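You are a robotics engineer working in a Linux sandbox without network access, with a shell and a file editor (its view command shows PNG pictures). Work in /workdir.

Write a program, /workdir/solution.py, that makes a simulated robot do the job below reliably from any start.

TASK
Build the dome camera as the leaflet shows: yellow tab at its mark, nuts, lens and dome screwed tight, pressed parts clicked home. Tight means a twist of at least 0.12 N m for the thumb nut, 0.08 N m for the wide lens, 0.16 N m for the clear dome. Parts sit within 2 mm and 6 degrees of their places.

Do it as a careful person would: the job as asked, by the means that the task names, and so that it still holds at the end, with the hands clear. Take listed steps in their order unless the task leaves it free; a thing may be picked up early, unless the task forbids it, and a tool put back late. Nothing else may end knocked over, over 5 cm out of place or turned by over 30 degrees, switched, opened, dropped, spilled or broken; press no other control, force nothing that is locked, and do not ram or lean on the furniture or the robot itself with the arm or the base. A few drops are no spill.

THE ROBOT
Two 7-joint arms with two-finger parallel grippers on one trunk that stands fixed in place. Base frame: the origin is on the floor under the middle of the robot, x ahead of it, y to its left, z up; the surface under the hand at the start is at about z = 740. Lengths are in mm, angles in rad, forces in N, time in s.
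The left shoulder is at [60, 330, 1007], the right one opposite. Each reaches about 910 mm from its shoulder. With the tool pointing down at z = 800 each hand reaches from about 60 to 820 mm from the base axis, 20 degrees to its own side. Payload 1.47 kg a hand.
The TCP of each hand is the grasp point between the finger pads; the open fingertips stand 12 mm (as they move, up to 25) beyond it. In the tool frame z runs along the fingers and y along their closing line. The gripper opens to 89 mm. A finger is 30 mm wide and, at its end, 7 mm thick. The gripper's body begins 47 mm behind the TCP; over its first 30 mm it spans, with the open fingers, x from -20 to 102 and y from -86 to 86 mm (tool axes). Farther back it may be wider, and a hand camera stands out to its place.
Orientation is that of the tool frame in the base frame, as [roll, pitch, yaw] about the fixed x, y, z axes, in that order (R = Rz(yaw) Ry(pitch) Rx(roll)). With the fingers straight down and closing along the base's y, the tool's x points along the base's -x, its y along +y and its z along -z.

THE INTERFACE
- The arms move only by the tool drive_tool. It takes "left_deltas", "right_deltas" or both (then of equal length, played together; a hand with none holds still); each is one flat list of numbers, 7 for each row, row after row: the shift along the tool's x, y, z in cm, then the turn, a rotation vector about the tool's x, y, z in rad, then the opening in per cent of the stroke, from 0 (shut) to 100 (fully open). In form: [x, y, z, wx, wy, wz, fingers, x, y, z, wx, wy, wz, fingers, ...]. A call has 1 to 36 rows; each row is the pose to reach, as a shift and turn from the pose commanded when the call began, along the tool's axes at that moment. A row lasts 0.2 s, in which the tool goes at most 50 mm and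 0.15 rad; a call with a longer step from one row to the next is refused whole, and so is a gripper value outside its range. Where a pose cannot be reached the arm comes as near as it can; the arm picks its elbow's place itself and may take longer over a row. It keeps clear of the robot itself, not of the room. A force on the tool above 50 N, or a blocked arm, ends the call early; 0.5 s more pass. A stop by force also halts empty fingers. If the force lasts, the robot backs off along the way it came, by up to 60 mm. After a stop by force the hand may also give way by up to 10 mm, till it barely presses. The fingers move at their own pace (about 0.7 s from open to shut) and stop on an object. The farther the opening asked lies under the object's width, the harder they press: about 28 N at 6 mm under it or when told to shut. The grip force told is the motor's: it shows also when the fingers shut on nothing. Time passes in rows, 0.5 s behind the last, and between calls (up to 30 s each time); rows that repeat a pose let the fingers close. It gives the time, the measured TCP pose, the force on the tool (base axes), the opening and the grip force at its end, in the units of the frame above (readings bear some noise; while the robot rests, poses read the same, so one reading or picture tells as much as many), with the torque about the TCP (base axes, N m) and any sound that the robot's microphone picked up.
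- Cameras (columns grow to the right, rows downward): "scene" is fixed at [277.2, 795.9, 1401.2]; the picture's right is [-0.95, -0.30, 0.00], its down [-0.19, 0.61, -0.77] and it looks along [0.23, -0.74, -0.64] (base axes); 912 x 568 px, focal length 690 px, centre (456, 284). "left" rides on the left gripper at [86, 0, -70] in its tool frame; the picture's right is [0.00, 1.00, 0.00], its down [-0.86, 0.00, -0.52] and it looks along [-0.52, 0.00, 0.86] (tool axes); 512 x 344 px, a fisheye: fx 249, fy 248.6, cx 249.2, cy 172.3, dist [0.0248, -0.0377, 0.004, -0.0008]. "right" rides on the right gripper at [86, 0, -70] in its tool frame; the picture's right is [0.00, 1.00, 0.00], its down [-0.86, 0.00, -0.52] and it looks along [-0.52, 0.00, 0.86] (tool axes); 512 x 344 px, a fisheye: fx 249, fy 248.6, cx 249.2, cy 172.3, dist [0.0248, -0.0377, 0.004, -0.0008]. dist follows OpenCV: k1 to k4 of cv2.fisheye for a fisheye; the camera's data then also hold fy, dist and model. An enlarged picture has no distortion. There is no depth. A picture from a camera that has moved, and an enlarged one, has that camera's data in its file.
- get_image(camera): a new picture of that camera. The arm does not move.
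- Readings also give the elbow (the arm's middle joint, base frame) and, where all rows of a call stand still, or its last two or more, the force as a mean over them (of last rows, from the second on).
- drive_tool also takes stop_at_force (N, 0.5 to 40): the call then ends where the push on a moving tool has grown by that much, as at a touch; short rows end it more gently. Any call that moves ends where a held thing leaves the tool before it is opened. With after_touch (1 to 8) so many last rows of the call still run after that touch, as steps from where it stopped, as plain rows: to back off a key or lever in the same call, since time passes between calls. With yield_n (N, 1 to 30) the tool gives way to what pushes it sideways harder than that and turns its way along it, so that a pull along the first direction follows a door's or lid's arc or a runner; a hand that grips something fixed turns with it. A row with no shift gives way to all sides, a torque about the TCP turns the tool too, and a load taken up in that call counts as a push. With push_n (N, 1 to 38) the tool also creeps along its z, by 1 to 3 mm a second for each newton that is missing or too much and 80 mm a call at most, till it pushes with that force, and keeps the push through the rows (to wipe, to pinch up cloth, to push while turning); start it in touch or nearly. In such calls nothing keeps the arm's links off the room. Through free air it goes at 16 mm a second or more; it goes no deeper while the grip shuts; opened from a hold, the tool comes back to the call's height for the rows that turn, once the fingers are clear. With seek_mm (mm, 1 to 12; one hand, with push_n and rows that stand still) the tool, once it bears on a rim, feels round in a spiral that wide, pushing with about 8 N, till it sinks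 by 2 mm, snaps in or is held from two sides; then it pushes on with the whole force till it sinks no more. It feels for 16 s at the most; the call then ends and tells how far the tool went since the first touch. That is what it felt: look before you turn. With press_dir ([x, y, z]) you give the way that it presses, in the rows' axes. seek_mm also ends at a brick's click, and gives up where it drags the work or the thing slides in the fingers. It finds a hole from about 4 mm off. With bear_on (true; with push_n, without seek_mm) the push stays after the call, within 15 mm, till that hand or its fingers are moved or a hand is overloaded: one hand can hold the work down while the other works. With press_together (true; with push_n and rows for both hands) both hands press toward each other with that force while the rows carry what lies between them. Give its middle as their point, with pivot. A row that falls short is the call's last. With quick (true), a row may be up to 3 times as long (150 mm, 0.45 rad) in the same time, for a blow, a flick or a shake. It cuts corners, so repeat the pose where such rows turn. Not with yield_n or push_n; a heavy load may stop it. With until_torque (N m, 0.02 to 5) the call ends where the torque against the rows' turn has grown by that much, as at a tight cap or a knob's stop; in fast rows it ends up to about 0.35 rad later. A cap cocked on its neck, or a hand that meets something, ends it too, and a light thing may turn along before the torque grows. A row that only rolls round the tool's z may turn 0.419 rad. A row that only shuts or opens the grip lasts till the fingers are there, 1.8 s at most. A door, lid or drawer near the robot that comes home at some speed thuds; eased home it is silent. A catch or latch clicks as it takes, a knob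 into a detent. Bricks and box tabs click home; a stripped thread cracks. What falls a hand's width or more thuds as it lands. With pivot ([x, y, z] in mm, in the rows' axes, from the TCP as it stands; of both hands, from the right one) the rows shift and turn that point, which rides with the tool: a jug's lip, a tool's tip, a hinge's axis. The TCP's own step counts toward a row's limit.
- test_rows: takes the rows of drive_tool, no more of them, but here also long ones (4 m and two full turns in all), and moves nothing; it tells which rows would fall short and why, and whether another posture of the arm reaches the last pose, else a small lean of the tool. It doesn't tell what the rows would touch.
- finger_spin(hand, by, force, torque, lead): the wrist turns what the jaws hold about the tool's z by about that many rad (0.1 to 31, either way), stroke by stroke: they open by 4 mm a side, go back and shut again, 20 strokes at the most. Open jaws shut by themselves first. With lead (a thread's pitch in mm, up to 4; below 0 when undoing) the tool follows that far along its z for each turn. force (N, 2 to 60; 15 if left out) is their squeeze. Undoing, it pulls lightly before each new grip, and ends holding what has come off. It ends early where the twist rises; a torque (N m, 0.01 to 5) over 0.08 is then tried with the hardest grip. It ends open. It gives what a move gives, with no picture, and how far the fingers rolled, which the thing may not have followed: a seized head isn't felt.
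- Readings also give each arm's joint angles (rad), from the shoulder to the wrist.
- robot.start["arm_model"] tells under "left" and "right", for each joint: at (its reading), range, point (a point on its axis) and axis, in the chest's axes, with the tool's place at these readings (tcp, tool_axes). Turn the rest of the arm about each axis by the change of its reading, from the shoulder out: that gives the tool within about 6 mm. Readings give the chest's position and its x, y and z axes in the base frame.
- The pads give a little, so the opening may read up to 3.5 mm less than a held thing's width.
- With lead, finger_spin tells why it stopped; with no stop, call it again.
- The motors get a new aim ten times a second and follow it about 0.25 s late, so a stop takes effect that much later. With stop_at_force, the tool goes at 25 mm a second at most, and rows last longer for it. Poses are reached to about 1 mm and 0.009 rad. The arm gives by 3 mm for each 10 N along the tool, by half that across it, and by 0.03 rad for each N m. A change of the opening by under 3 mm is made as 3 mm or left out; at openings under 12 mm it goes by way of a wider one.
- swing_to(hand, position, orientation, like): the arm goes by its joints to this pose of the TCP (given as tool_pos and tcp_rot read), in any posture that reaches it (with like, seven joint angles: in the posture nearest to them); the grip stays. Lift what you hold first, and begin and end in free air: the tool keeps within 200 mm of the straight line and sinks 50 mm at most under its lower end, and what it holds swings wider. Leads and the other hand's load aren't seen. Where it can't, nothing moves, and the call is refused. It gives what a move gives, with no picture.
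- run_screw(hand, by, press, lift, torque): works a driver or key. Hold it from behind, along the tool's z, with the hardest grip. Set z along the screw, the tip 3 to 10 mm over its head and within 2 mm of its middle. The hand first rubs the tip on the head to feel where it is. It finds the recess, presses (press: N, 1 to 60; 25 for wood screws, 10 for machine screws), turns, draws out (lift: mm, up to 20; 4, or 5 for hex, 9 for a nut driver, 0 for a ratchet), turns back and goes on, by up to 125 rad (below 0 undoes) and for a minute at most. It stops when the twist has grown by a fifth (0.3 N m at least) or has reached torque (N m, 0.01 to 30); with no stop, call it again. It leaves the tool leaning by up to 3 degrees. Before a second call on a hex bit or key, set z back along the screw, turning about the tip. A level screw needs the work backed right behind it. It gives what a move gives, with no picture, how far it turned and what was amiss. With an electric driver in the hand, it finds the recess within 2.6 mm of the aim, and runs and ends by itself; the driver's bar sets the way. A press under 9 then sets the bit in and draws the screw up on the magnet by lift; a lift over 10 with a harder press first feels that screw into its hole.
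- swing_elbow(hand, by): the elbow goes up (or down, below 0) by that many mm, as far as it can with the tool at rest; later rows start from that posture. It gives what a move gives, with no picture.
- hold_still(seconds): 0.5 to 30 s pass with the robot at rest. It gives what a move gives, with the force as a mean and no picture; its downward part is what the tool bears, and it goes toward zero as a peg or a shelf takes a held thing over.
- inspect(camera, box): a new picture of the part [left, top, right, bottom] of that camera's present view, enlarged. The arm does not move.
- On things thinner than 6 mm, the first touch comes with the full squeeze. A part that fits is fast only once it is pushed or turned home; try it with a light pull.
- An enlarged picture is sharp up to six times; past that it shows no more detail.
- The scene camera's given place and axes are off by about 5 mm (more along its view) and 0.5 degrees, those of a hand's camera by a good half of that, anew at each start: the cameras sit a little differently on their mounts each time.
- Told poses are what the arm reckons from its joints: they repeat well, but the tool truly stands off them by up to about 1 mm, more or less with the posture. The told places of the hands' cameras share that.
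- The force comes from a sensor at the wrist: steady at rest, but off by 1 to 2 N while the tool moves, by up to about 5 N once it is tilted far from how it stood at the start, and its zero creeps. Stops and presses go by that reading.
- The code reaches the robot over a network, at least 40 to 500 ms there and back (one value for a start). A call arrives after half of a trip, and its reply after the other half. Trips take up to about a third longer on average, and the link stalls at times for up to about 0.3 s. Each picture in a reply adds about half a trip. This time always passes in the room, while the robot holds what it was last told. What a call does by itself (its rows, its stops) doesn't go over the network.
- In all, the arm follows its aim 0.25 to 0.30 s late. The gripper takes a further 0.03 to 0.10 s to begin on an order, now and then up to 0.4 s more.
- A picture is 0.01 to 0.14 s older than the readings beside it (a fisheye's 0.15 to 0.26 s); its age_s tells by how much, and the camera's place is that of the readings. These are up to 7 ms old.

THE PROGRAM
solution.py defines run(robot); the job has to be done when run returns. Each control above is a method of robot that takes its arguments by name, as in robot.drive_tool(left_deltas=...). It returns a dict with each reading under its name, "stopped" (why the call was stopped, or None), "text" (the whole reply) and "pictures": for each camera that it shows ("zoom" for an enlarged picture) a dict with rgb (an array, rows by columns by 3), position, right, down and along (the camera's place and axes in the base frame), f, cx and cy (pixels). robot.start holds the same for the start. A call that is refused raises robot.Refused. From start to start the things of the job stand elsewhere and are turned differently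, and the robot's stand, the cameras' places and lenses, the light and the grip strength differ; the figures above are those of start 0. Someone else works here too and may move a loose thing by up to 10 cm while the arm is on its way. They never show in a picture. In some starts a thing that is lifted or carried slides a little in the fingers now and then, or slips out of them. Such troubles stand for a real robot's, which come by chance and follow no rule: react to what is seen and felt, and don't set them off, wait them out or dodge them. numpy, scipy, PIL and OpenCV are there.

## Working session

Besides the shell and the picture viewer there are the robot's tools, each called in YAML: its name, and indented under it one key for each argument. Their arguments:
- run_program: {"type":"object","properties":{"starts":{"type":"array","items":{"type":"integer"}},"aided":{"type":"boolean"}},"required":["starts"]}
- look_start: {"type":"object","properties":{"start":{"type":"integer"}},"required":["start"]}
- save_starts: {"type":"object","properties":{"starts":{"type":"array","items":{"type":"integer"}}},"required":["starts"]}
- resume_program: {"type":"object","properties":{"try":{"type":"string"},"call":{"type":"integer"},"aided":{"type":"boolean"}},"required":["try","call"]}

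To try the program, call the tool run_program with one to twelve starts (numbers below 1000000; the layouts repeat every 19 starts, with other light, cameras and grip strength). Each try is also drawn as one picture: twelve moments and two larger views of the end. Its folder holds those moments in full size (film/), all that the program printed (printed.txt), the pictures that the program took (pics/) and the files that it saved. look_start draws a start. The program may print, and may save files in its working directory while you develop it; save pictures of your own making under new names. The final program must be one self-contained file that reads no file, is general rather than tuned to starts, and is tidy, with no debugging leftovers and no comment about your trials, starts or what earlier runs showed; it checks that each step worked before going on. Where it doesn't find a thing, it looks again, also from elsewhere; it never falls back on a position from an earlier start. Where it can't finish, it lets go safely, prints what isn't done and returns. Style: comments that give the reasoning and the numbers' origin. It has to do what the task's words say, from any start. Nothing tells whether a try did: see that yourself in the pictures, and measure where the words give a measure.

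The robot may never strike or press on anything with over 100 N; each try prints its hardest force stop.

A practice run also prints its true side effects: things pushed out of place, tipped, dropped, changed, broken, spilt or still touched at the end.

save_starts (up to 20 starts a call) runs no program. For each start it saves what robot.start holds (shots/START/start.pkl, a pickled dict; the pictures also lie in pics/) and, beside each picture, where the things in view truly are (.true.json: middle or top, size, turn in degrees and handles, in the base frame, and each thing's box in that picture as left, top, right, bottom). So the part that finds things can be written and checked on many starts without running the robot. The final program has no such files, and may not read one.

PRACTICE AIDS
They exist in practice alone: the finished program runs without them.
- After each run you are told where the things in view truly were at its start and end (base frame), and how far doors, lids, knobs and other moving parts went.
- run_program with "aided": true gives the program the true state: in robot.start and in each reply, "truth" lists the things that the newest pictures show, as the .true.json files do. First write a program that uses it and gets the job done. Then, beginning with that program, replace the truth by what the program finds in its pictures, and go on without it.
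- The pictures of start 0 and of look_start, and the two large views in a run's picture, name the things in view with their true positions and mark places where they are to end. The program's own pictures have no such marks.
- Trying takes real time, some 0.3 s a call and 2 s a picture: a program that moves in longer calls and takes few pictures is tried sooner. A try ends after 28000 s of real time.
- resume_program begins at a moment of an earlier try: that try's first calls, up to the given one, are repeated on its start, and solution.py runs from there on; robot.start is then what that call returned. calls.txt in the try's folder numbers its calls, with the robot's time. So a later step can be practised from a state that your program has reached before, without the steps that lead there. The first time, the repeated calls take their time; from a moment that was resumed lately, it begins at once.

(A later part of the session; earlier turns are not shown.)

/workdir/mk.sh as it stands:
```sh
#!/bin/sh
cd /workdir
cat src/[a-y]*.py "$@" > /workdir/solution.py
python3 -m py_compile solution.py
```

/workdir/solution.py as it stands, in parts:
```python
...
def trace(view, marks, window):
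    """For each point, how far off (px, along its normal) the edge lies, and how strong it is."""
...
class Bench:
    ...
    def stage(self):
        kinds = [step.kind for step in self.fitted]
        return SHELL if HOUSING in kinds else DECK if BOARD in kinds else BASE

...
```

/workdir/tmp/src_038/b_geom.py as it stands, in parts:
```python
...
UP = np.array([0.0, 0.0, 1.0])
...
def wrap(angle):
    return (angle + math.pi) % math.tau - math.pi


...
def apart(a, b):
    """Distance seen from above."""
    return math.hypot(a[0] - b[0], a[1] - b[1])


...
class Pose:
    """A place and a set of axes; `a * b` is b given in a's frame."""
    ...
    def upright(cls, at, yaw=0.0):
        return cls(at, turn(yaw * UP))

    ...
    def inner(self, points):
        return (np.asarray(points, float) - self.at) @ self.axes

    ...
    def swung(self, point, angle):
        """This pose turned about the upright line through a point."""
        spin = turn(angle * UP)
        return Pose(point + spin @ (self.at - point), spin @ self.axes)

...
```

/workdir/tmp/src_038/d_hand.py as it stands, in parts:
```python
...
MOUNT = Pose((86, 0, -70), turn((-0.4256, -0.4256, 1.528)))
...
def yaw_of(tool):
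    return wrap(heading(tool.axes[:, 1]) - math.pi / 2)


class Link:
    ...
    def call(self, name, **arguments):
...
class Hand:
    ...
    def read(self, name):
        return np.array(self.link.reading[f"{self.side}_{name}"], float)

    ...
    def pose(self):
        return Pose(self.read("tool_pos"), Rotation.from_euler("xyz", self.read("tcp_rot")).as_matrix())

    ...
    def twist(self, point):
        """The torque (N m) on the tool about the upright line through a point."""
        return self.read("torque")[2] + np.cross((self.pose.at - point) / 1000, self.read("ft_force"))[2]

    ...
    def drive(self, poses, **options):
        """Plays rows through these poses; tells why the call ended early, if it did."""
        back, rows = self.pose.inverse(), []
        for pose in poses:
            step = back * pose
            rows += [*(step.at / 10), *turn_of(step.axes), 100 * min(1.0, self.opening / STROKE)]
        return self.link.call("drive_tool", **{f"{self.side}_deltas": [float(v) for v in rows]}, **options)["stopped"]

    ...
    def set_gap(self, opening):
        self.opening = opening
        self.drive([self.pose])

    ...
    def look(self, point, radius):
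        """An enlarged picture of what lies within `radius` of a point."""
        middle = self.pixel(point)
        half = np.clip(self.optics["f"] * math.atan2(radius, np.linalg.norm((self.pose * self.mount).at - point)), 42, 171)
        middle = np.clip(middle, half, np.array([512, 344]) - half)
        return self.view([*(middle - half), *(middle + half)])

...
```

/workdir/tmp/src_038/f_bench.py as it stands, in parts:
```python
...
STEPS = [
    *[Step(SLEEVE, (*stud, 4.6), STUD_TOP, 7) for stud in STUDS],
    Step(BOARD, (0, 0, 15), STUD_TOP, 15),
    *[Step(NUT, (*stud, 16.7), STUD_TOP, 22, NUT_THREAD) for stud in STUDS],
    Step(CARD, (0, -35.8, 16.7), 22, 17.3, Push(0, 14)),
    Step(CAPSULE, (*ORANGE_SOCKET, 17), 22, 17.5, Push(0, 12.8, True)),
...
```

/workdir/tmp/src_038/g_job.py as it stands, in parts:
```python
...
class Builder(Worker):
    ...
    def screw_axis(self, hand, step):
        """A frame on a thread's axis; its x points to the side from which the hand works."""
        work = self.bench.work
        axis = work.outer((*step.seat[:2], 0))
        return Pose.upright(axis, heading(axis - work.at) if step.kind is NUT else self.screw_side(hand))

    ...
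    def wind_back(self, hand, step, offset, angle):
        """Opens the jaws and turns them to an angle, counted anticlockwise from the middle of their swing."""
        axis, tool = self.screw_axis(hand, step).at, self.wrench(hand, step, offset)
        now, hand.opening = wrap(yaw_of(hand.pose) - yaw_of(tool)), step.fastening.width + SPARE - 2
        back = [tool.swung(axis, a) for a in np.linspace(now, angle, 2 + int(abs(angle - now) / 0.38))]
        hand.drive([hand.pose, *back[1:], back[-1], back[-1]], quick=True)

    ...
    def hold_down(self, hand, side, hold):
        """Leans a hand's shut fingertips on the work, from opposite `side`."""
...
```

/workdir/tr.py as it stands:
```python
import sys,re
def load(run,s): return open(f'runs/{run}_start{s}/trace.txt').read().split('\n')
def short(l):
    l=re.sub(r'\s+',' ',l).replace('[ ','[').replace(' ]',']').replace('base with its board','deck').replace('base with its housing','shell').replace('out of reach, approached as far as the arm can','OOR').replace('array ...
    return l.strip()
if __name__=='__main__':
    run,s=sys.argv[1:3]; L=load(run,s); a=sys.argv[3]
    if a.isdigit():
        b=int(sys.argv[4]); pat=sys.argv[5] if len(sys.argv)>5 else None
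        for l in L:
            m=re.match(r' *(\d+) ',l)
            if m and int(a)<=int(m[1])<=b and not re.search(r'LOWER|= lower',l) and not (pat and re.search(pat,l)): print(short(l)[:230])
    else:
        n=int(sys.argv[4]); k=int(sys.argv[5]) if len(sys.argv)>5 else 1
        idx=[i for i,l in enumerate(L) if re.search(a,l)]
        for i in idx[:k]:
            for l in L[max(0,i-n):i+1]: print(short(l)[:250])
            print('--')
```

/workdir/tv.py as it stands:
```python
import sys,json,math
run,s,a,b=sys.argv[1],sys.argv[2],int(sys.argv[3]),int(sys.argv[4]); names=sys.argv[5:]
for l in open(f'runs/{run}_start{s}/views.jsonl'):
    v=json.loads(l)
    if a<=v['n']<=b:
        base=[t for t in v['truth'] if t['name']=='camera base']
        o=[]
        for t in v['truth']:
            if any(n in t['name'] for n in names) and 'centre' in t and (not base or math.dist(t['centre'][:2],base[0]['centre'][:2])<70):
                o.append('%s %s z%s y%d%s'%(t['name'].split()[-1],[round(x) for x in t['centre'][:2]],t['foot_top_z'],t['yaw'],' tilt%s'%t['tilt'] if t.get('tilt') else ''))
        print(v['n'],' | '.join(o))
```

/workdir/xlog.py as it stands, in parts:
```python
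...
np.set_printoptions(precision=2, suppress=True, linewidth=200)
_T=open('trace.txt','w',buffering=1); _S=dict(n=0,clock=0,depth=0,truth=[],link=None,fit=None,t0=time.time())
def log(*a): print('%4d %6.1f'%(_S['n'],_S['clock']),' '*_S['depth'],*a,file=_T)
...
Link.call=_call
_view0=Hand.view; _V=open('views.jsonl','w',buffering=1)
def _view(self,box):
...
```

```bash
cd /workdir && python3 tv.py 038 52 215 330 base nut | cut -c1-330 | head -6; python3 tv.py 038 49 380 570 base nut | cut -c1-330 | head -6;  python3 tr.py 038 52 221 325 "g2[01]\.[0-9]/0" | cut -c1-110 | tail -75 | paste - - | cut -c1-140
```

```text
218 base [600, -2] z[740.0, 765.0] y-137 | nut [626, -30] z[757.0, 769.0] y-7
221 base [599, -1] z[740.0, 765.0] y-137 | nut [626, -29] z[757.0, 769.0] y-78
387 base [507, 78] z[740.0, 765.0] y-43 | nut [533, 106] z[758.0, 770.0] y-95
390 base [504, 78] z[740.0, 765.0] y-42 | nut [530, 106] z[758.0, 770.0] y-126
514 base [508, 80] z[740.0, 765.0] y-42 | nut [533, 108] z[757.0, 769.0] y56
522 base [504, 79] z[740.0, 765.0] y-170 | nut [511, 42] z[757.0, 769.0] y-72
525 base [504, 79] z[740.0, 765.0] y-170 | nut [511, 42] z[757.0, 769.0] y-72
530 base [504, 79] z[740.0, 765.0] y-170 | nut [511, 42] z[757.0, 769.0] y-72 | nut [519, 72] z[797.0, 809.0] y168
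278 576.7 twist 0.059	279 578.7 twist 0.007
280 579.9 . R 1 [631.8 -33.2 788.9] y2.67 l0.00 w0.94 s-0.02 g15.2/28 [-1.5 -2.6 -0.3]	281 581.6 . R 5 [630.7 -34.7 788.9] y2.32 l0.00 w1.25
281 581.6 twist 0.059	282 583.4 . R 5 [628.6 -34.7 788.8] y2.08 l0.00 w1.46 s-0.07 g15.2/28 [2. 1. -0.4]
282 583.4 twist 0.027	283 585.2 . R 5 [627.6 -34.7 788.7] y1.97 l0.01 w1.56 s-0.09 g15.2/28 [1.8 1.4 -0.4]
283 585.2 twist 0.055	284 587.0 twist -0.013
285 588.1 . R 1 [632.9 -34.3 789.3] y2.65 l0.01 w0.95 s-0.02 g15.2/28 [-1.4 -2.5 -0.4]	286 589.9 . R 5 [631.2 -35.7 789.4] y2.31 l0.01 w1.25
286 589.9 twist 0.064	287 591.7 . R 5 [630. -36.3 789.2] y2.13 l0.01 w1.42 s-0.07 g14.5/28 [1.9 -1.7 -0.3]
287 591.7 twist 0.067	288 593.5 . R 5 [628.5 -37.1 789.3] y1.96 l0.01 w1.57 s-0.09 g14.5/28 [2.8 -1.4 -0.3]
288 593.5 twist 0.080	289 595.4 twist -0.003
290 596.6 . R 1 [632.1 -34. 788.9] y2.66 l0.00 w0.94 s-0.02 g14.9/28 [-1.8 -3.1 0.5]	291 598.4 . R 5 [630. -34.7 788.8] y2.31 l0.00 w1.25 s-
291 598.4 twist 0.060	292 600.1 . R 5 [628.4 -34.8 788.9] y2.10 l0.01 w1.44 s-0.07 g14.9/28 [1.3 1.5 -0.5]
292 600.1 twist -0.026	293 601.9 . R 5 [627.9 -35.5 788.8] y1.97 l0.00 w1.57 s-0.08 g14.5/28 [0.8 -0.1 -0.4]
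293 601.9 twist 0.066	294 603.9 twist -0.004
295 605.0 . R 1 [632.2 -34.1 789.5] y2.67 l0.01 w0.94 s-0.02 g14.9/28 [-1.5 -2.7 0.3]	296 606.8 . R 5 [630.4 -35.3 789.6] y2.32 l0.01 w1.25 
296 606.8 twist 0.079	297 608.6 . R 5 [629. -35.1 789.3] y2.15 l0.00 w1.40 s-0.07 g15.2/28 [0.3 -0.8 -0.3]
297 608.6 twist 0.059	298 610.4 . R 5 [627.9 -35.6 789.5] y1.96 l0.00 w1.57 s-0.09 g15.2/28 [0.3 -0.1 -0.2]
298 610.4 twist 0.012	299 612.3 twist -0.004
300 613.5 . R 1 [632.1 -34.1 789.2] y2.67 l0.00 w0.93 s-0.02 g14.9/28 [-1.8 -2.6 -0.1]	301 615.3 . R 5 [631.2 -36.4 789.3] y2.32 l0.00 w1.25
301 615.3 twist 0.075	302 617.0 . R 5 [629.5 -36.5 789.] y2.14 l0.00 w1.41 s-0.07 g15.2/28 [1.3 -2.4 -0.4]
302 617.0 twist 0.090	303 618.8 . R 5 [628.1 -36.3 789.] y2.00 l0.00 w1.54 s-0.08 g15.2/28 [2.6 -1.3 -0.6]
303 618.8 twist 0.077	304 620.8 twist -0.003
305 622.0 . R 1 [631.6 -34. 789.2] y2.66 l0.00 w0.94 s-0.02 g15.2/28 [-2.2 -3. 0.1]	306 623.7 . R 5 [630.4 -35.3 788.9] y2.32 l0.01 w1.25 s-
306 623.7 twist 0.051	307 625.5 . R 5 [628.6 -35.4 789.] y2.09 l0.01 w1.46 s-0.07 g14.9/28 [2.2 -1. -0.6]
307 625.5 twist 0.102	308 627.3 . R 5 [627.7 -35.6 789.1] y1.97 l0.01 w1.56 s-0.09 g14.9/28 [0.8 -1.6 -0.5]
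308 627.3 twist 0.082	309 629.2 twist -0.003
310 630.4 . R 1 [632.3 -34.3 789.] y2.66 l0.00 w0.94 s-0.02 g15.2/28 [-3. -3.2 0.9]	311 632.2 . R 5 [630.2 -35.1 789.1] y2.31 l0.00 w1.26 s-
311 632.2 twist 0.019	312 634.8 . R 5 [627.5 -35.1 788.8] y2.01 l0.01 w1.52 s-0.08 g14.5/28 [-1.8 -0.2 -0.5]
312 634.8 twist 0.037	313 636.5 . R 5 [627.5 -35.4 788.8] y1.97 l0.00 w1.57 s-0.08 g14.5/28 [-0.3 -0.2 -0.6]
313 636.5 twist 0.077	314 639.3 twist 0.006
315 640.7 . R 1 [632.5 -34.7 789.1] y2.66 l0.01 w0.94 s-0.02 g14.9/27 [-2.3 -3. 0.2]	316 642.5 . R 5 [630.6 -36.1 789.2] y2.31 l0.00 w1.25 s
316 642.5 twist 0.062	317 645.0 . R 5 [628.5 -35.6 789.3] y2.09 l0.00 w1.46 s-0.07 g14.9/28 [0.8 0. -1.8]
317 645.0 twist -0.034	318 646.8 . R 5 [627.8 -35.8 789.] y1.96 l0.00 w1.57 s-0.09 g14.5/28 [-0.1 -0.5 -1.1]
318 646.8 twist 0.078	319 649.6 twist 0.008
320 650.8 . R 1 [632.3 -34.5 789.2] y2.66 l0.00 w0.94 s-0.02 g14.9/28 [-2.1 -2.7 0.2]	321 652.5 . R 5 [630.7 -36.1 789.2] y2.31 l0.00 w1.25 
321 652.5 twist 0.072	322 654.3 . R 5 [628.5 -35.8 789.4] y2.11 l0.00 w1.44 s-0.07 g14.9/28 [1.7 -0.6 -0.4]
322 654.3 twist 0.011	323 656.1 . R 5 [627.5 -35.4 789.3] y1.96 l0.00 w1.57 s-0.09 g14.5/28 [2. 1.1 -0.4]
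323 656.1 twist 0.007	324 658.0 twist 0.007
325 659.2 . R 1 [631.9 -34.4 789.] y2.66 l0.01 w0.94 s-0.01 g14.5/28 [-1.9 -2.9 0.1]	
```

```bash
cd /workdir && cat xexp.py | head -60; cat e16.py | head -50; cat res.sh; python3 tr.py 038 51 170 260 "g2[01]\.[0-9]/0|until" | cut -c1-130 | grep -n "CAL\|FIT\|TIGHT\|HOLD\|RUN" ; grep CAL runs/038_start51/trace.txt; grep -A1 LEARN runs/038_start51/trace.txt | head -2
```

```text
def at(p,z,yaw,tilt=0): return Pose((p[0],p[1],z),tool_axes(yaw,tilt))
def find(h,shape,guess,radius,reach=6,yawslack=1e-4,zs=0.7,mid=5,blinds=()):
    v=h.look(guess.at+mid*UP,radius).behind(blinds)
    p=slide_onto(v,shape,guess,reach)
    f=settle([(v,shape)],p,(5,5,zs,1e-3,1e-3,yawslack))
    print(' view',v.n,f.pose.at,'yaw %.2f'%math.degrees(f.pose.yaw),'sup %.2f'%f.support,f.count)
    return f.pose
def okyaw(h,p,yaw):
    return abs(h.wrist_at(at(p,800,yaw)))<2.8
def near_yaw(h,p,yaw,want=1.2):
    """of yaw and yaw+pi the one nearest to a wrist turn"""
    c=[y for y in (yaw,yaw+math.pi) if okyaw(h,p,y)]
    return min(c,key=lambda y:abs(h.wrist_at(at(p,800,y))-want))
def exact(h,t,tol=0.35):
    for i in range(3):
        if np.linalg.norm(h.pose.at-t.at)<tol: break
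        h.drive([t.shifted((0,0,3)),t,t])
def pick(h,shape,guess,yaw,width,height,tipz,spare=10,squeeze=6,safe=850,yawslack=1e-4,radius=None,zs=0.7,off=0):
    h.opening=min(STROKE,width+spare)
    back=-level(yaw)
    h.travel(at(guess.at-back*0,guess.at[2]+height+15+tip_depth(h.opening),yaw),safe)
    p=find(h,shape,guess,radius or width*0.6+12,mid=height/2,yawslack=yawslack,zs=zs)
    t=at(p.at+off*level(yaw),p.at[2]+tipz+tip_depth(width),yaw)
    h.go(Pose((*t.at[:2],h.pose.at[2]),t.axes)); h.drive(h.line(t,5)+[t],stop_at_force=6); exact(h,t,0.7)
    h.set_gap(width-squeeze); show(h,'gripped')
    g=h.pose.inverse()*p
    h.go(h.pose.shifted((0,0,25)),pace=10)
    v=h.look((h.pose*g).at+height/2*UP,radius or width*0.6+10)
    q=slide_onto(v,shape,v.tool*g,2)
    f=settle([(v,shape)],q,(1,1,0.4,0.02,0.02,max(yawslack/3,1e-4)),prior=v.tool*g)
    g2=v.tool.inverse()*f.pose
    print(' in hand view',v.n,g.at,g2.at,turn_of(g.axes.T@g2.axes),'sup %.2f'%f.support,f.count)
    return g2
def tool_for(h,g,place,yaw):
    A=tool_axes(yaw); return Pose(place-A@g.at,A)
def lower(h,mm,force=3,pace=1.5,**kw):
    t=h.pose.shifted((0,0,-mm)); return h.drive(h.line(t,max(pace,mm/34)),stop_at_force=force,**kw)
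def foot(h,g): return (h.pose*g).at

def find_base(h,b,reach=3,**k): return find(h,BASE,b,70,reach,yawslack=0.03,zs=0.3,**k)
def find_board(h,b,reach=3,**k): return find(h,BOARD,b,62,reach,yawslack=0.03,zs=0.5,**k)
def flat(p,z): return Pose.upright((*p.at[:2],z),p.yaw)
def exact_foot(h,g,place,yaw=None,tol=0.3):
    for i in range(3):
        d=place-foot(h,g)
        if np.linalg.norm(d[:2])<tol: break
        t=h.pose.shifted(d); h.drive([t.shifted((0,0,2)),t,t])
    print('  aim miss',place-foot(h,g))
def still(h,n,**kw): return h.drive([h.pose]*n,**kw)
DECK=Shape([Rim(47.37,1.72),Rim(15.85,29.57,FAR),Rim(8.35,6.97,FAR,-1,MIC_SOCKET),Rim(9.17,6.95,FAR,0,CAPSULE_SOCKET),
   *polygon(rectangle(0,-35.3,13,5.7),7.0),*polygon([(0,-46.7),(-4,-42),(4,-42)],1.7,-1)],[(0,0,16.5,1.6,25),*[(*p,8,1.6,19) for p in STUDS]])
def sweep(v,shape,p,span,step=0.02):
    c=[Pose(p.at,turn(a*UP)@p.axes) for a in np.arange(-span,span+1e-6,step)]
    blur=max(1.0,round(0.3*v.px_per_mm(p.at)*2)/2)
    return max(c,key=lambda q:edge_score(v,outline(v,shape,q),np.zeros((1,2)),blur)[0])
def deck(h,b,reach=4,span=0.16,shape=None,blinds=()):
    shape=shape or DECK
    v=h.look(b.at+5*UP,62).behind(blinds)
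    p=slide_onto(v,shape,b,reach); p=sweep(v,shape,p,span); p=slide_onto(v,shape,p,1)
    f=settle([(v,shape)],p,(5,5,0.3,1e-3,1e-3,0.05),prior=Pose((*p.at[:2],b.at[2]),p.axes))
def main(robot,s):
    L,R=s.L,s.R
    st=s.bd.outer((*STUDS[0],0))
    def rel():
        T=tru(R); n=min([t for t in T if t['name']=='thumb nut'],key=lambda t:apart(t['centre'],st)); b=[t for t in T if t['name']=='camera base'][0]
        return 'base %s rel %.0f'%(b['yaw'],n['yaw']-b['yaw'])
    def line(tag,t0=0):
        tw=twist(R,g)-t0
        print(tag,'z %.1f yaw %.1f'%(R.pose.at[2],math.degrees(yaw_of(R.pose))),R.read('ft_force'),'gap',R.gap,R.read('gripper_force'),'twist %.3f'%tw,rel(),(R.link.reading['stopped'] or '')[:80])
    L.set_gap(22); L.go(L.pose.shifted((0,0,40)),pace=10); L.travel(at((480,230),900,math.pi),900)
    if R.mount is MOUNT or np.allclose(R.mount.at,MOUNT.at): print(R.calibrate())
    yaw=heading(s.bd.at-st); R.opening=22
    R.travel(at(st,830,yaw),880)
    g=Pose((0,0,25.4+6.7)); N=[Pose.upright((*st[:2],756.7))]
    def regrip(dy,opening,tips=6.7,off=0):
        R.set_gap(21); R.go(R.pose.shifted((0,0,max(0,790-R.pose.at[2]))),pace=5)
        N[0]=find(R,NUT,N[0],20,reach=3,zs=0.3)
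        g.at[:]=(-off,0,25.4+tips)
        t=tool_for(R,g,np.r_[N[0].at[:2],756.7],yaw+dy); R.go(Pose((*t.at[:2],R.pose.at[2]),t.axes)); R.go(t,pace=5)
        R.opening=opening; spin(R,g,0,pre=1,hold=2); line('grip'); return twist(R,g)
    N[0]=find(R,NUT,N[0],20,reach=4,zs=0.3)
    az=math.radians(65)
    A=turn((az-math.pi/2)*UP)@turn((-math.radians(45),0,0))@tool_axes(math.pi); tip=s.bd.at+12*level(az)+29.6*UP
    T=Pose(tip-A[:,2]*25.7,A); L.opening=0
    def hold():
        L.go(T.shifted(-A[:,2]*8),pace=20)
        L.drive(L.line(T.shifted(A[:,2]*6),1),stop_at_force=3); show(L,'touch'); print((L.pose.outer((0,0,25.7))-s.bd.at))
        still(L,6,push_n=18,bear_on=True,press_dir=[float(v) for v in unit(A.T@np.array([0,0,-1.0]))]); show(L,'bear')
    regrip(0.25,21)
    print(L.travel(at(tip+110*level(az),880,yaw_of(T)),900)); L.go(T.shifted(-A[:,2]*60)); show(L,'near')
    hold()
    print('== two hands, weak')
    for k in range(2):
        t0=regrip(0.25+0.1*k,13)
        for i in range(6): spin(R,g,0.08,step=0.04); line(' turn',t0)
    print('== two hands, full')
    for k in range(2):
        t0=regrip(0.25+0.1*k,0)
        for i in range(6): spin(R,g,0.08,step=0.04); line(' turn',t0)
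    print('== finger_spin')
    for k in range(2):
        t0=regrip(0.3,0)
        r=s.link.call('finger_spin',hand='right',by=0.6,force=60,torque=0.2,lead=0.8); show(R,'spun'); line(' after',t0)
    print('== undo')
    for k in range(2):
        t0=regrip(-0.25,0)
        for i in range(4): spin(R,g,-0.08,step=0.04); line(' turn',t0)
    R.set_gap(21)
    L.go(T.shifted(-A[:,2]*60),pace=10)
    print('== tips on board, weak')
#!/bin/sh
# res.sh RUN TAG files... : build solution.py with that checkpoint embedded, print the call to resume from
cd /workdir
python3 - "$1" "$2" <<'PY'
import sys,glob,pickle
run=glob.glob('/workdir/runs/%s*'%sys.argv[1])[0]
b=open(run+'/ck_%s.pkl'%sys.argv[2],'rb').read(); d=pickle.loads(b)
open('/workdir/tmp/ck.py','w').write('CK=%r\n'%b)
print(run.split('/')[-1],[l.strip() for l in open(run+'/calls.txt') if 'hold_still' in l and abs(float(l.split()[1])-d['clock'])<0.25])
PY
shift; shift
./mk.sh tmp/ck.py "$@"
3:172 321.2 FIND_FITTED left thumb nut@[0. 37.5 16.7]
5:174 322.9 FIT deck view 174 [551.47 -60.8 739.7] yaw -51.2 lean 0.000 sup 0.65 n 265 moved [0.8 -0.68 -0.04] 0.2 true-fit [-0.47 -
6:175 322.9 FIT thumb nut view 175 [580.42 -36.62 761.32] yaw -51.2 lean 0.004 sup 0.86 n 135 moved [0.45 0.09 4.88] 0.2 true-fit [-
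14:179 331.0 RUN_DOWN left thumb nut@[0. 37.5 16.7]
15:182 334.9 FIT deck view 182 [551.02 -61.23 739.66] yaw -51.1 lean 0.000 sup 0.75 n 155 moved [-0.45 -0.43 -0.04] 0.1 true-fit [-1.
16:187 344.5 FIT deck view 187 [550.01 -63.99 739.77] yaw -46.4 lean 0.001 sup 0.85 n 172 moved [-1.01 -2.77 0.11] 4.7 true-fit [-2.0
17:220 433.1 FIT deck view 220 [551.02 -64.8 739.47] yaw -44.1 lean 0.000 sup 0.73 n 147 moved [1.01 -0.81 -0.31] 2.3 true-fit [-1.02
18:223 436.7 FIT deck view 223 [547.84 -62.39 739.21] yaw -49.8 lean 0.001 sup 0.77 n 250 moved [-3.18 2.41 -0.25] -5.7 true-fit [-0.
19:223 436.7 TIGHTEN left thumb nut@[0. 37.5 16.7]
22:225 440.2 HOLD_DOWN right 0.702
  12   15.8   CAL [ 85.52   1.33 -67.16] sup 0.95
  39   55.6   CAL [ 85.32  -1.16 -63.35] sup 0.98
  55   79.4   LEARN 12 missing [] work (array([552.89, -65.3 , 740.82]), 1.76) leaflet [(np.float64(724.0), 0.23)] trays 2
  55   79.4      capsule[422. 285.]0.94 nut[425. 255.]0.95 nut[469.  47.]0.92 card[358.  49.]0.80 lens[ 403. -295.]0.73 microphone[414.  57.]0.70 nut[409. 217.]0.91 housing[ 556. -346.]0.78 sleeve[585. 298.]0.57 dome[ 563. -219.]0.73 sleeve[355. -88.]0.71 liner[ 396. -364.]0.68 seal[ 304. -345.]0.83 sleeve[369. 407.]0.55 module[445. 175.]0.65 ring[ 315. -195.]0.73 board[505. 281.]0.44
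```

```bash
cd /workdir && python3 - <<'E'
import pickle,glob
ST=pickle.load(open('shots/20/start.pkl','rb'))
opt={s:{k:ST['pictures'][s][k] for k in ('f','fy','cx','cy','dist')} for s in ('left','right')}
open('xres.py','w').write('''
def resumed(robot,mounts,work,yaw,nfitted,nfinished=None):
    robot.start['arm_model']=%r
    robot.start['chest position']=%r
    robot.start['pictures']=%r
    b=Builder(robot)
    for h,m in zip(b.hands,mounts): h.mount=Pose(m,MOUNT.axes); h.opening=h.gap
    b.bench.work=Pose.upright(work,math.radians(yaw)); b.bench.fitted=list(STEPS[:nfitted]); b.bench.finished=list(STEPS[:nfinished or nfitted-1])
    return b
def tru(h,p,names):
    h.look(p,60); T=_S['truth']; o=[]
    for n in names:
        c=[t for t in T if n in t['name'] and 'centre' in t]
        if c: t=min(c,key=lambda t:apart(t['centre'],p)); o.append('%%s %%s z%%s y%%d'%%(n,[round(x) for x in t['centre'][:2]],t['foot_top_z'][0],t['yaw']))
    return ' '.join(o)
def run(robot):
    try: main(robot)
    except Exception: print(traceback.format_exc())
'''%(ST['arm_model'],ST['chest position'],opt))
E
cat > e18.py <<'E'
def main(robot):
    b=resumed(robot,[(85.52,1.33,-67.16),(85.32,-1.16,-63.35)],(547.84,-62.39,739.8),-49.8,5)
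    L,R=b.hands; step=STEPS[4]; th=step.fastening; ax=b.screw_axis(L,step)
    def T(): return tru(L,ax.at+20*UP,['base','nut'])
    print(T())
    b.wind_back(L,step,9,0.35); L.set_gap(0); b.hold_down(R,ax.yaw,th.hold); print(T())
    def stroke(off,a0,lim,ang=0.7,rows=10):
        b.wind_back(L,step,off,a0); L.set_gap(0); s=L.pose; f0=L.read('ft_force')
        st=L.drive([s.swung(ax.at,-ang*k/rows) for k in range(1,rows+1)],until_torque=lim)
        print('off',off,'a0 %.2f lim %.2f'%(a0,lim),'STOP' if st else '    ',(st or '')[8:18],'turned %.2f'%wrap(yaw_of(s)-yaw_of(L.pose)),'tw %.3f'%L.twist(ax.at),'tz %.3f'%L.read('torque')[2],f0,L.read('ft_force'),'g%.1f'%L.gap,T())
        return st
    n=0
    for k in range(16):
        n+=bool(stroke(9,0.35,0.16))
        if n==2: break
    for lim in (0.2,0.25,0.3):
        for a0 in (0.35,0.2): stroke(9,a0,lim)
    print('static profile')
    for off in (9,3):
        b.wind_back(L,step,off,0.35); z=L.twist(ax.at); L.set_gap(0); o=[]
        for k in range(10):
            L.drive([L.pose.swung(ax.at,-0.07)]*2); o.append('%d/%.1f'%(1000*(L.twist(ax.at)-z),L.gap))
        print(off,*o,T())
    for lim in (0.2,0.25,0.3,0.4):
        for a0 in (0.35,0.2): stroke(3,a0,lim)
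    print('pivot test')
    for piv in (False,True):
        for sg in (1,-1):
            b.wind_back(L,step,9,0.0); L.set_gap(0); s=L.pose
            p=s.inner(np.r_[ax.at[:2],s.at[2]])
            rows=[]
            for k in range(1,9): rows+=[0,sg*0.03*k,0,0,0,0.002*k,0]
            r=b.link.call('drive_tool',left_deltas=rows,until_torque=0.06,**({'pivot':p.tolist()} if piv else {}))
            print(piv,sg,p,(r['stopped'] or '')[:40],L.read('ft_force'),'tz %.3f tw %.3f'%(L.read('torque')[2],L.twist(ax.at)),s.inner(L.pose.at))
    L.set_gap(23)
E
./mk.sh xlog.py xres.py e18.py; sed -n 222,225p runs/038_start51/calls.txt | cut -c1-100
```

```text
222 436.7 s drive_tool
223 436.8 s inspect
224 439.1 s drive_tool
225 440.2 s drive_toolTraceback (most recent call last):
  File "<stdin>", line 2, in <module>
FileNotFoundError: [Errno 2] No such file or directory: 'shots/20/start.pkl'
cat: xres.py: No such file or directory
```

resume_program:
  try: "038_start51"
  call: 223
  aided: true

```text
start 51: the program ran to its end; ended at 437 s after 0 calls; force stops 0; side effects: dome nut0 is still touched; picture: runs/039_start51/film.png
truly, at the start (base frame, mm): camera base middle [553.0, -65.0, 752.0], turned 101.0 degrees; spacer sleeve middle [585.0, 297.0, 753.0], turned -9.0 degrees; spacer sleeve middle [368.0, 407.0, 745.0], turned 21.0 degrees; spacer sleeve middle [355.0, -87.0, 745.0], turned -57.0 degrees; round board middle [506.0, 283.0, 763.0], turned -103.0 degrees; drying capsule middle [422.0, 284.0, 755.0], turned 164.0 degrees; light seal middle [304.0, -345.0, 745.0], turned -22.0 degrees; dome liner middle [395.0, -364.0, 760.0], turned 98.0 degrees; thumb nut middle [470.0, 48.0, 746.0], turned -146.0 degrees; thumb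 nut middle [409.0, 218.0, 754.0], turned 113.0 degrees; thumb nut middle [425.0, 255.0, 754.0], turned -92.0 degrees; microphone middle [414.0, 58.0, 747.0], turned -70.0 degrees; radio card middle [357.0, 49.0, 743.0], turned -41.0 degrees; night module middle [444.0, 175.0, 758.0], turned 154.0 degrees; infrared ring middle [316.0, -196.0, 747.0], turned 83.0 degrees; wide lens middle [403.0, -295.0, 754.0], turned -89.0 degrees
truly, at the end (base frame, mm): camera base middle [547.0, -63.0, 752.0], turned -50.0 degrees; spacer sleeve middle [510.0, -55.0, 749.0], turned 169.0 degrees; spacer sleeve middle [548.0, -101.0, 749.0], turned -178.0 degrees; spacer sleeve middle [577.0, -38.0, 749.0], turned 161.0 degrees; round board middle [548.0, -63.0, 770.0], turned -50.0 degrees; drying capsule middle [422.0, 284.0, 755.0], turned 164.0 degrees; light seal middle [304.0, -345.0, 745.0], turned -22.0 degrees; dome liner middle [395.0, -364.0, 760.0], turned 98.0 degrees; thumb nut middle [576.0, -38.0, 763.0], turned -137.0 degrees; thumb nut middle [409.0, 218.0, 754.0], turned 113.0 degrees; thumb nut middle [425.0, 255.0, 754.0], turned -92.0 degrees; microphone middle [414.0, 58.0, 747.0], turned -70.0 degrees; radio card middle [357.0, 49.0, 743.0], turned -41.0 degrees; night module middle [444.0, 175.0, 758.0], turned 154.0 degrees; infrared ring middle [316.0, -196.0, 747.0], turned 83.0 degrees; wide lens middle [403.0, -295.0, 754.0], turned -89.0 degrees
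CRASH KeyError('left')
```

```bash
cd /workdir && ls shots | head -3; python3 - <<'E'
import pickle,glob
ST=pickle.load(open(sorted(glob.glob('shots/*/start.pkl'))[0],'rb'))
opt={s:{k:ST['pictures'][s][k] for k in ('f','fy','cx','cy','dist')} for s in ('left','right')}
open('xres.py','w').write('''
def resumed(robot,mounts,work,yaw,nfitted,nfinished=None):
    robot.start=robot.hold_still(seconds=0.5)
    robot.start['arm_model']=%r
    robot.start['chest position']=%r
    robot.start['pictures']=%r
    b=Builder(robot)
    for h,m in zip(b.hands,mounts): h.mount=Pose(m,MOUNT.axes); h.opening=h.gap
    b.bench.work=Pose.upright(work,math.radians(yaw)); b.bench.fitted=list(STEPS[:nfitted]); b.bench.finished=list(STEPS[:nfinished or nfitted-1])
    return b
def tru(h,p,names):
    h.look(p,60); T=_S['truth']; o=[]
    for n in names:
        c=[t for t in T if n in t['name'] and 'centre' in t]
        if c: t=min(c,key=lambda t:apart(t['centre'],p)); o.append('%%s %%s z%%s y%%d'%%(n,[round(x) for x in t['centre'][:2]],t['foot_top_z'][0],t['yaw']))
    return ' '.join(o)
def run(robot):
    try: main(robot)
    except Exception: print(traceback.format_exc())
'''%(ST['arm_model'],ST['chest position'],opt))
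E
./mk.sh xlog.py xres.py e18.py && echo ok
```

```text
0
1
10
ok
```

resume_program:
  try: "038_start51"
  call: 223
  aided: true

```text
start 51: the program ran to its end; ended at 438 s after 1 calls; force stops 0; side effects: dome nut0 is still touched; picture: runs/040_start51/film.png
truly, at the start (base frame, mm): camera base middle [553.0, -65.0, 752.0], turned 101.0 degrees; spacer sleeve middle [585.0, 297.0, 753.0], turned -9.0 degrees; spacer sleeve middle [368.0, 407.0, 745.0], turned 21.0 degrees; spacer sleeve middle [355.0, -87.0, 745.0], turned -57.0 degrees; round board middle [506.0, 283.0, 763.0], turned -103.0 degrees; drying capsule middle [422.0, 284.0, 755.0], turned 164.0 degrees; light seal middle [304.0, -345.0, 745.0], turned -22.0 degrees; dome liner middle [395.0, -364.0, 760.0], turned 98.0 degrees; thumb nut middle [470.0, 48.0, 746.0], turned -146.0 degrees; thumb nut middle [409.0, 218.0, 754.0], turned 113.0 degrees; thumb nut middle [425.0, 255.0, 754.0], turned -92.0 degrees; microphone middle [414.0, 58.0, 747.0], turned -70.0 degrees; radio card middle [357.0, 49.0, 743.0], turned -41.0 degrees; night module middle [444.0, 175.0, 758.0], turned 154.0 degrees; infrared ring middle [316.0, -196.0, 747.0], turned 83.0 degrees; wide lens middle [403.0, -295.0, 754.0], turned -89.0 degrees
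truly, at the end (base frame, mm): camera base middle [548.0, -62.0, 752.0], turned -50.0 degrees; spacer sleeve middle [549.0, -101.0, 749.0], turned -178.0 degrees; spacer sleeve middle [577.0, -38.0, 749.0], turned 161.0 degrees; round board middle [548.0, -63.0, 770.0], turned -50.0 degrees; light seal middle [304.0, -345.0, 745.0], turned -22.0 degrees; dome liner middle [395.0, -364.0, 760.0], turned 98.0 degrees; thumb nut middle [577.0, -38.0, 763.0], turned -137.0 degrees; microphone middle [414.0, 58.0, 747.0], turned -70.0 degrees; night module middle [444.0, 175.0, 758.0], turned 154.0 degrees; infrared ring middle [316.0, -196.0, 747.0], turned 83.0 degrees; wide lens middle [403.0, -295.0, 754.0], turned -89.0 degrees; camera shell middle [557.0, -346.0, 768.0], turned -89.0 degrees; clear dome middle [563.0, -220.0, 771.0], turned -93.0 degrees; leaflet middle [810.0, 50.0, 873.0], turned -77.0 degrees; kit tray middle [498.0, -295.0, 748.0], turned -89.0 degrees; kit tray middle [469.0, 248.0, 748.0], turned -92.0 degrees
Traceback (most recent call last):
  File "solution.py", line 1881, in run
    try: main(robot)
         ~~~~^^^^^^^
  File "solution.py", line 1884, in main
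    b=resumed(robot,[(85.52,1.33,-67.16),(85.32,-1.16,-63.35)],(547.84,-62.39,739.8),-49.8,5)
  File "solution.py", line 1869, in resumed
    robot.start['pictures']={'left': {'f': 249.0, 'fy': 248.6, 'cx': 249.2, 'cy': 172.3, 'dist': array([ 0.0248, -0.0377,  0.004 , -0.0008])}, 'right': {'f': 249.0, 'fy': 248.6, 'cx': 249.2, 'cy': 172.3, 'dist': array([ 0.0248, -0.0377,  0.004 , -0.0008])}}
                                                                                                 ^^^^^
NameError: name 'array' is not defined. Did you forget to import 'array'?
```

```bash
cd /workdir && sed -i '1i from numpy import array' xres.py && ./mk.sh xlog.py xres.py e18.py && python3 - <<'E'
exec(open('/workdir/solution.py').read().replace("open('trace.txt'","open('/tmp/trace.txt'").replace("open('views.jsonl'","open('/tmp/views.jsonl'"))
class R:
    start=None
    def hold_still(s,seconds): return {'left_finger_gap':1,'right_finger_gap':1}
b=resumed(R(),[(85.52,1.33,-67.16),(85.32,-1.16,-63.35)],(547.84,-62.39,739.8),-49.8,5); print(b.bench.stage.name)
E
```

```text
base with its board
```

resume_program:
  try: "038_start51"
  call: 223
  aided: true

```text
start 51: the program ran to its end; ended at 644 s after 143 calls; force stops 0; side effects: dome board is still touched; picture: runs/041_start51/film.png
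truly, at the start (base frame, mm): camera base middle [553.0, -65.0, 752.0], turned 101.0 degrees; spacer sleeve middle [585.0, 297.0, 753.0], turned -9.0 degrees; spacer sleeve middle [368.0, 407.0, 745.0], turned 21.0 degrees; spacer sleeve middle [355.0, -87.0, 745.0], turned -57.0 degrees; round board middle [506.0, 283.0, 763.0], turned -103.0 degrees; drying capsule middle [422.0, 284.0, 755.0], turned 164.0 degrees; light seal middle [304.0, -345.0, 745.0], turned -22.0 degrees; dome liner middle [395.0, -364.0, 760.0], turned 98.0 degrees; thumb nut middle [470.0, 48.0, 746.0], turned -146.0 degrees; thumb nut middle [409.0, 218.0, 754.0], turned 113.0 degrees; thumb nut middle [425.0, 255.0, 754.0], turned -92.0 degrees; microphone middle [414.0, 58.0, 747.0], turned -70.0 degrees; radio card middle [357.0, 49.0, 743.0], turned -41.0 degrees; night module middle [444.0, 175.0, 758.0], turned 154.0 degrees; infrared ring middle [316.0, -196.0, 747.0], turned 83.0 degrees; wide lens middle [403.0, -295.0, 754.0], turned -89.0 degrees
truly, at the end (base frame, mm): camera base middle [550.0, -59.0, 752.0], turned -51.0 degrees; spacer sleeve middle [512.0, -51.0, 749.0], turned 169.0 degrees; spacer sleeve middle [550.0, -98.0, 749.0], turned -178.0 degrees; spacer sleeve middle [579.0, -35.0, 749.0], turned 161.0 degrees; round board middle [550.0, -59.0, 770.0], turned -50.0 degrees; drying capsule middle [422.0, 284.0, 755.0], turned 164.0 degrees; light seal middle [304.0, -345.0, 745.0], turned -22.0 degrees; dome liner middle [395.0, -364.0, 760.0], turned 98.0 degrees; thumb nut middle [579.0, -36.0, 762.0], turned -35.0 degrees; microphone middle [414.0, 58.0, 747.0], turned -70.0 degrees; radio card middle [357.0, 49.0, 743.0], turned -41.0 degrees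; infrared ring middle [316.0, -196.0, 747.0], turned 83.0 degrees; wide lens middle [403.0, -295.0, 754.0], turned -89.0 degrees; camera shell middle [557.0, -346.0, 768.0], turned -89.0 degrees; clear dome middle [563.0, -220.0, 771.0], turned -93.0 degrees; kit tray middle [498.0, -295.0, 748.0], turned -89.0 degrees
0.69 tw 0.183 tz 0.200 [ 3.8 -2.3  0.6] [ 1.3 -1.6  0.6] g15.1 base [550, -61] z740.0 y-51 nut [579, -37] z756.0 y-36
off 9 a0 0.20 lim 0.25       turned 0.70 tw 0.150 tz 0.130 [ 2.6 -2.1  0.4] [-1.7  1.9  1.4] g15.1 base [550, -61] z740.0 y-52 nut [580, -37] z756.0 y-36
off 9 a0 0.35 lim 0.30       turned 0.70 tw 0.216 tz 0.230 [ 3.2 -2.   0.5] [-0.1 -1.8  0.5] g15.1 base [550, -61] z740.0 y-52 nut [580, -37] z756.0 y-37
off 9 a0 0.20 lim 0.30       turned 0.69 tw 0.135 tz 0.120 [ 2.7 -2.4  0.9] [-1.2  1.7  2.3] g15.1 base [550, -61] z740.0 y-52 nut [580, -37] z756.0 y-36
static profile
9 148/15.1 94/15.1 94/15.1 59/15.1 0/14.9 10/14.4 91/14.4 177/14.4 226/14.9 218/15.1 base [551, -61] z740.0 y-52 nut [581, -38] z756.0 y-37
3 137/15.1 103/15.1 83/15.1 -1/15.1 10/14.9 21/14.4 102/13.9 197/14.4 223/14.9 188/15.1 base [550, -60] z740.0 y-51 nut [580, -36] z756.0 y-36
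off 3 a0 0.35 lim 0.20 STOP in row 10  turned 0.54 tw -0.024 tz -0.020 [ 2.6 -2.   0.9] [ 1.4 -1.6  1. ] g14.4 base [550, -60] z740.0 y-51 nut [580, -36] z756.0 y-36
off 3 a0 0.20 lim 0.20 STOP in row 8 ( turned 0.40 tw -0.033 tz -0.030 [ 2.7 -2.6  1. ] [ 0.2 -1.2  0.7] g14.4 base [550, -60] z740.0 y-51 nut [579, -36] z756.0 y-35
off 3 a0 0.35 lim 0.25 STOP in row 10  turned 0.59 tw -0.002 tz 0.000 [ 2.6 -1.9  0.4] [ 0.3 -0.5  0.6] g14.4 base [551, -60] z740.0 y-52 nut [581, -37] z756.0 y-37
off 3 a0 0.20 lim 0.25 STOP in row 8 ( turned 0.44 tw 0.026 tz 0.030 [ 2.6 -2.7  0.7] [ 1.  -1.5  1.7] g14.9 base [550, -60] z740.0 y-51 nut [580, -36] z756.0 y-36
off 3 a0 0.35 lim 0.30       turned 0.69 tw 0.204 tz 0.200 [ 1.7 -2.1  0.9] [-1.5  1.   1.3] g14.9 base [550, -60] z740.0 y-52 nut [580, -37] z756.0 y-37
off 3 a0 0.20 lim 0.30       turned 0.70 tw 0.162 tz 0.160 [ 2.7 -2.5  0.9] [0.3 1.1 1.1] g15.1 base [551, -61] z740.0 y-53 nut [581, -38] z756.0 y-37
off 3 a0 0.35 lim 0.40       turned 0.70 tw 0.232 tz 0.230 [ 3.2 -2.4  0.5] [-1.3  1.4  3.9] g15.1 base [550, -60] z740.0 y-52 nut [580, -37] z756.0 y-37
off 3 a0 0.20 lim 0.40       turned 0.69 tw 0.176 tz 0.170 [ 1.2 -1.4  1.1] [-1.6  2.3  1.4] g15.1 base [551, -61] z740.0 y-53 nut [582, -38] z756.0 y-38
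pivot test
False 1 [-8.49 -1.26 -0.03]  [-1.9  0.8  4.1] tz 0.000 tw 0.014 [0.02 0.28 0.1 ]
False -1 [-9.21 -1.53 -0.02]  [ 2.8 -3.1  0.8] tz 0.030 tw -0.009 [ 0.06 -1.    0.2 ]
True 1 [-9.28  1.03 -0.04]  [-1.1  0.6  2. ] tz -0.020 tw -0.009 [-0.3   0.66 -0.  ]
True -1 [-9.45 -0.16 -0.05]  [ 3.  -1.2  0.9] tz 0.020 tw -0.007 [-0.24 -0.34 -0.3 ]
```

```bash
cd /workdir && cut -c1-200 runs/041_start51/printed.txt | head -24
```

```text
base [548, -62] z740.0 y-50 nut [577, -38] z757.0 y-137
base [547, -62] z740.0 y-51 nut [577, -38] z757.0 y-138
off 9 a0 0.35 lim 0.16       turned 0.70 tw 0.020 tz 0.020 [ 1.4 -1.4  0.4] [1.2 0.5 0.6] g14.4 base [548, -62] z740.0 y-51 nut [577, -38] z757.0 y-179
off 9 a0 0.35 lim 0.16       turned 0.70 tw 0.009 tz 0.010 [ 1.3 -0.9  0.8] [0.5 0.1 0.7] g14.9 base [548, -62] z740.0 y-51 nut [578, -38] z757.0 y140
off 9 a0 0.35 lim 0.16       turned 0.70 tw 0.027 tz 0.020 [ 1.9 -2.   0.8] [1.4 1.4 1. ] g15.1 base [548, -61] z740.0 y-51 nut [578, -37] z757.0 y100
off 9 a0 0.35 lim 0.16       turned 0.70 tw 0.031 tz 0.030 [ 2.3 -1.4  0.6] [1.7 0.8 0.7] g15.1 base [549, -61] z740.0 y-51 nut [578, -37] z757.0 y60
off 9 a0 0.35 lim 0.16       turned 0.70 tw 0.045 tz 0.030 [ 2.2 -2.2  0.2] [-1.7  1.2  0.9] g15.1 base [549, -61] z740.0 y-51 nut [578, -37] z756.0 y21
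off 9 a0 0.35 lim 0.16       turned 0.70 tw 0.054 tz 0.040 [ 2.5 -1.8  0.3] [-2.   1.2  2. ] g14.4 base [549, -61] z740.0 y-51 nut [579, -37] z756.0 y-3
off 9 a0 0.35 lim 0.16 STOP in row 9 ( turned 0.59 tw 0.008 tz 0.010 [-1.2 -0.8  0.8] [0.6 0.  0.6] g14.9 base [550, -62] z740.0 y-52 nut [580, -38] z756.0 y-36
off 9 a0 0.35 lim 0.16 STOP in row 10  turned 0.53 tw -0.032 tz -0.020 [ 3.7 -1.9  0.2] [ 1.  -1.   0.2] g14.4 base [549, -61] z740.0 y-51 nut [579, -37] z756.0 y-34
off 9 a0 0.35 lim 0.20 STOP in row 10  turned 0.56 tw 0.007 tz 0.020 [ 3.  -1.4  1.5] [ 1.3 -1.1  1. ] g14.4 base [549, -61] z740.0 y-50 nut [578, -36] z756.0 y-35
off 9 a0 0.20 lim 0.20 STOP in row 7 ( turned 0.39 tw -0.027 tz -0.020 [ 2.  -1.7  0.5] [ 0.9 -0.4  0.3] g14.4 base [549, -61] z740.0 y-51 nut [579, -37] z756.0 y-35
off 9 a0 0.35 lim 0.25       turned 0.69 tw 0.183 tz 0.200 [ 3.8 -2.3  0.6] [ 1.3 -1.6  0.6] g15.1 base [550, -61] z740.0 y-51 nut [579, -37] z756.0 y-36
off 9 a0 0.20 lim 0.25       turned 0.70 tw 0.150 tz 0.130 [ 2.6 -2.1  0.4] [-1.7  1.9  1.4] g15.1 base [550, -61] z740.0 y-52 nut [580, -37] z756.0 y-36
off 9 a0 0.35 lim 0.30       turned 0.70 tw 0.216 tz 0.230 [ 3.2 -2.   0.5] [-0.1 -1.8  0.5] g15.1 base [550, -61] z740.0 y-52 nut [580, -37] z756.0 y-37
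off 9 a0 0.20 lim 0.30       turned 0.69 tw 0.135 tz 0.120 [ 2.7 -2.4  0.9] [-1.2  1.7  2.3] g15.1 base [550, -61] z740.0 y-52 nut [580, -37] z756.0 y-36
static profile
9 148/15.1 94/15.1 94/15.1 59/15.1 0/14.9 10/14.4 91/14.4 177/14.4 226/14.9 218/15.1 base [551, -61] z740.0 y-52 nut [581, -38] z756.0 y-37
3 137/15.1 103/15.1 83/15.1 -1/15.1 10/14.9 21/14.4 102/13.9 197/14.4 223/14.9 188/15.1 base [550, -60] z740.0 y-51 nut [580, -36] z756.0 y-36
off 3 a0 0.35 lim 0.20 STOP in row 10  turned 0.54 tw -0.024 tz -0.020 [ 2.6 -2.   0.9] [ 1.4 -1.6  1. ] g14.4 base [550, -60] z740.0 y-51 nut [580, -36] z756.0 y-36
off 3 a0 0.20 lim 0.20 STOP in row 8 ( turned 0.40 tw -0.033 tz -0.030 [ 2.7 -2.6  1. ] [ 0.2 -1.2  0.7] g14.4 base [550, -60] z740.0 y-51 nut [579, -36] z756.0 y-35
off 3 a0 0.35 lim 0.25 STOP in row 10  turned 0.59 tw -0.002 tz 0.000 [ 2.6 -1.9  0.4] [ 0.3 -0.5  0.6] g14.4 base [551, -60] z740.0 y-52 nut [581, -37] z756.0 y-37
off 3 a0 0.20 lim 0.25 STOP in row 8 ( turned 0.44 tw 0.026 tz 0.030 [ 2.6 -2.7  0.7] [ 1.  -1.5  1.7] g14.9 base [550, -60] z740.0 y-51 nut [580, -36] z756.0 y-36
off 3 a0 0.35 lim 0.30       turned 0.69 tw 0.204 tz 0.200 [ 1.7 -2.1  0.9] [-1.5  1.   1.3] g14.9 base [550, -60] z740.0 y-52 nut [580, -37] z756.0 y-37
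```

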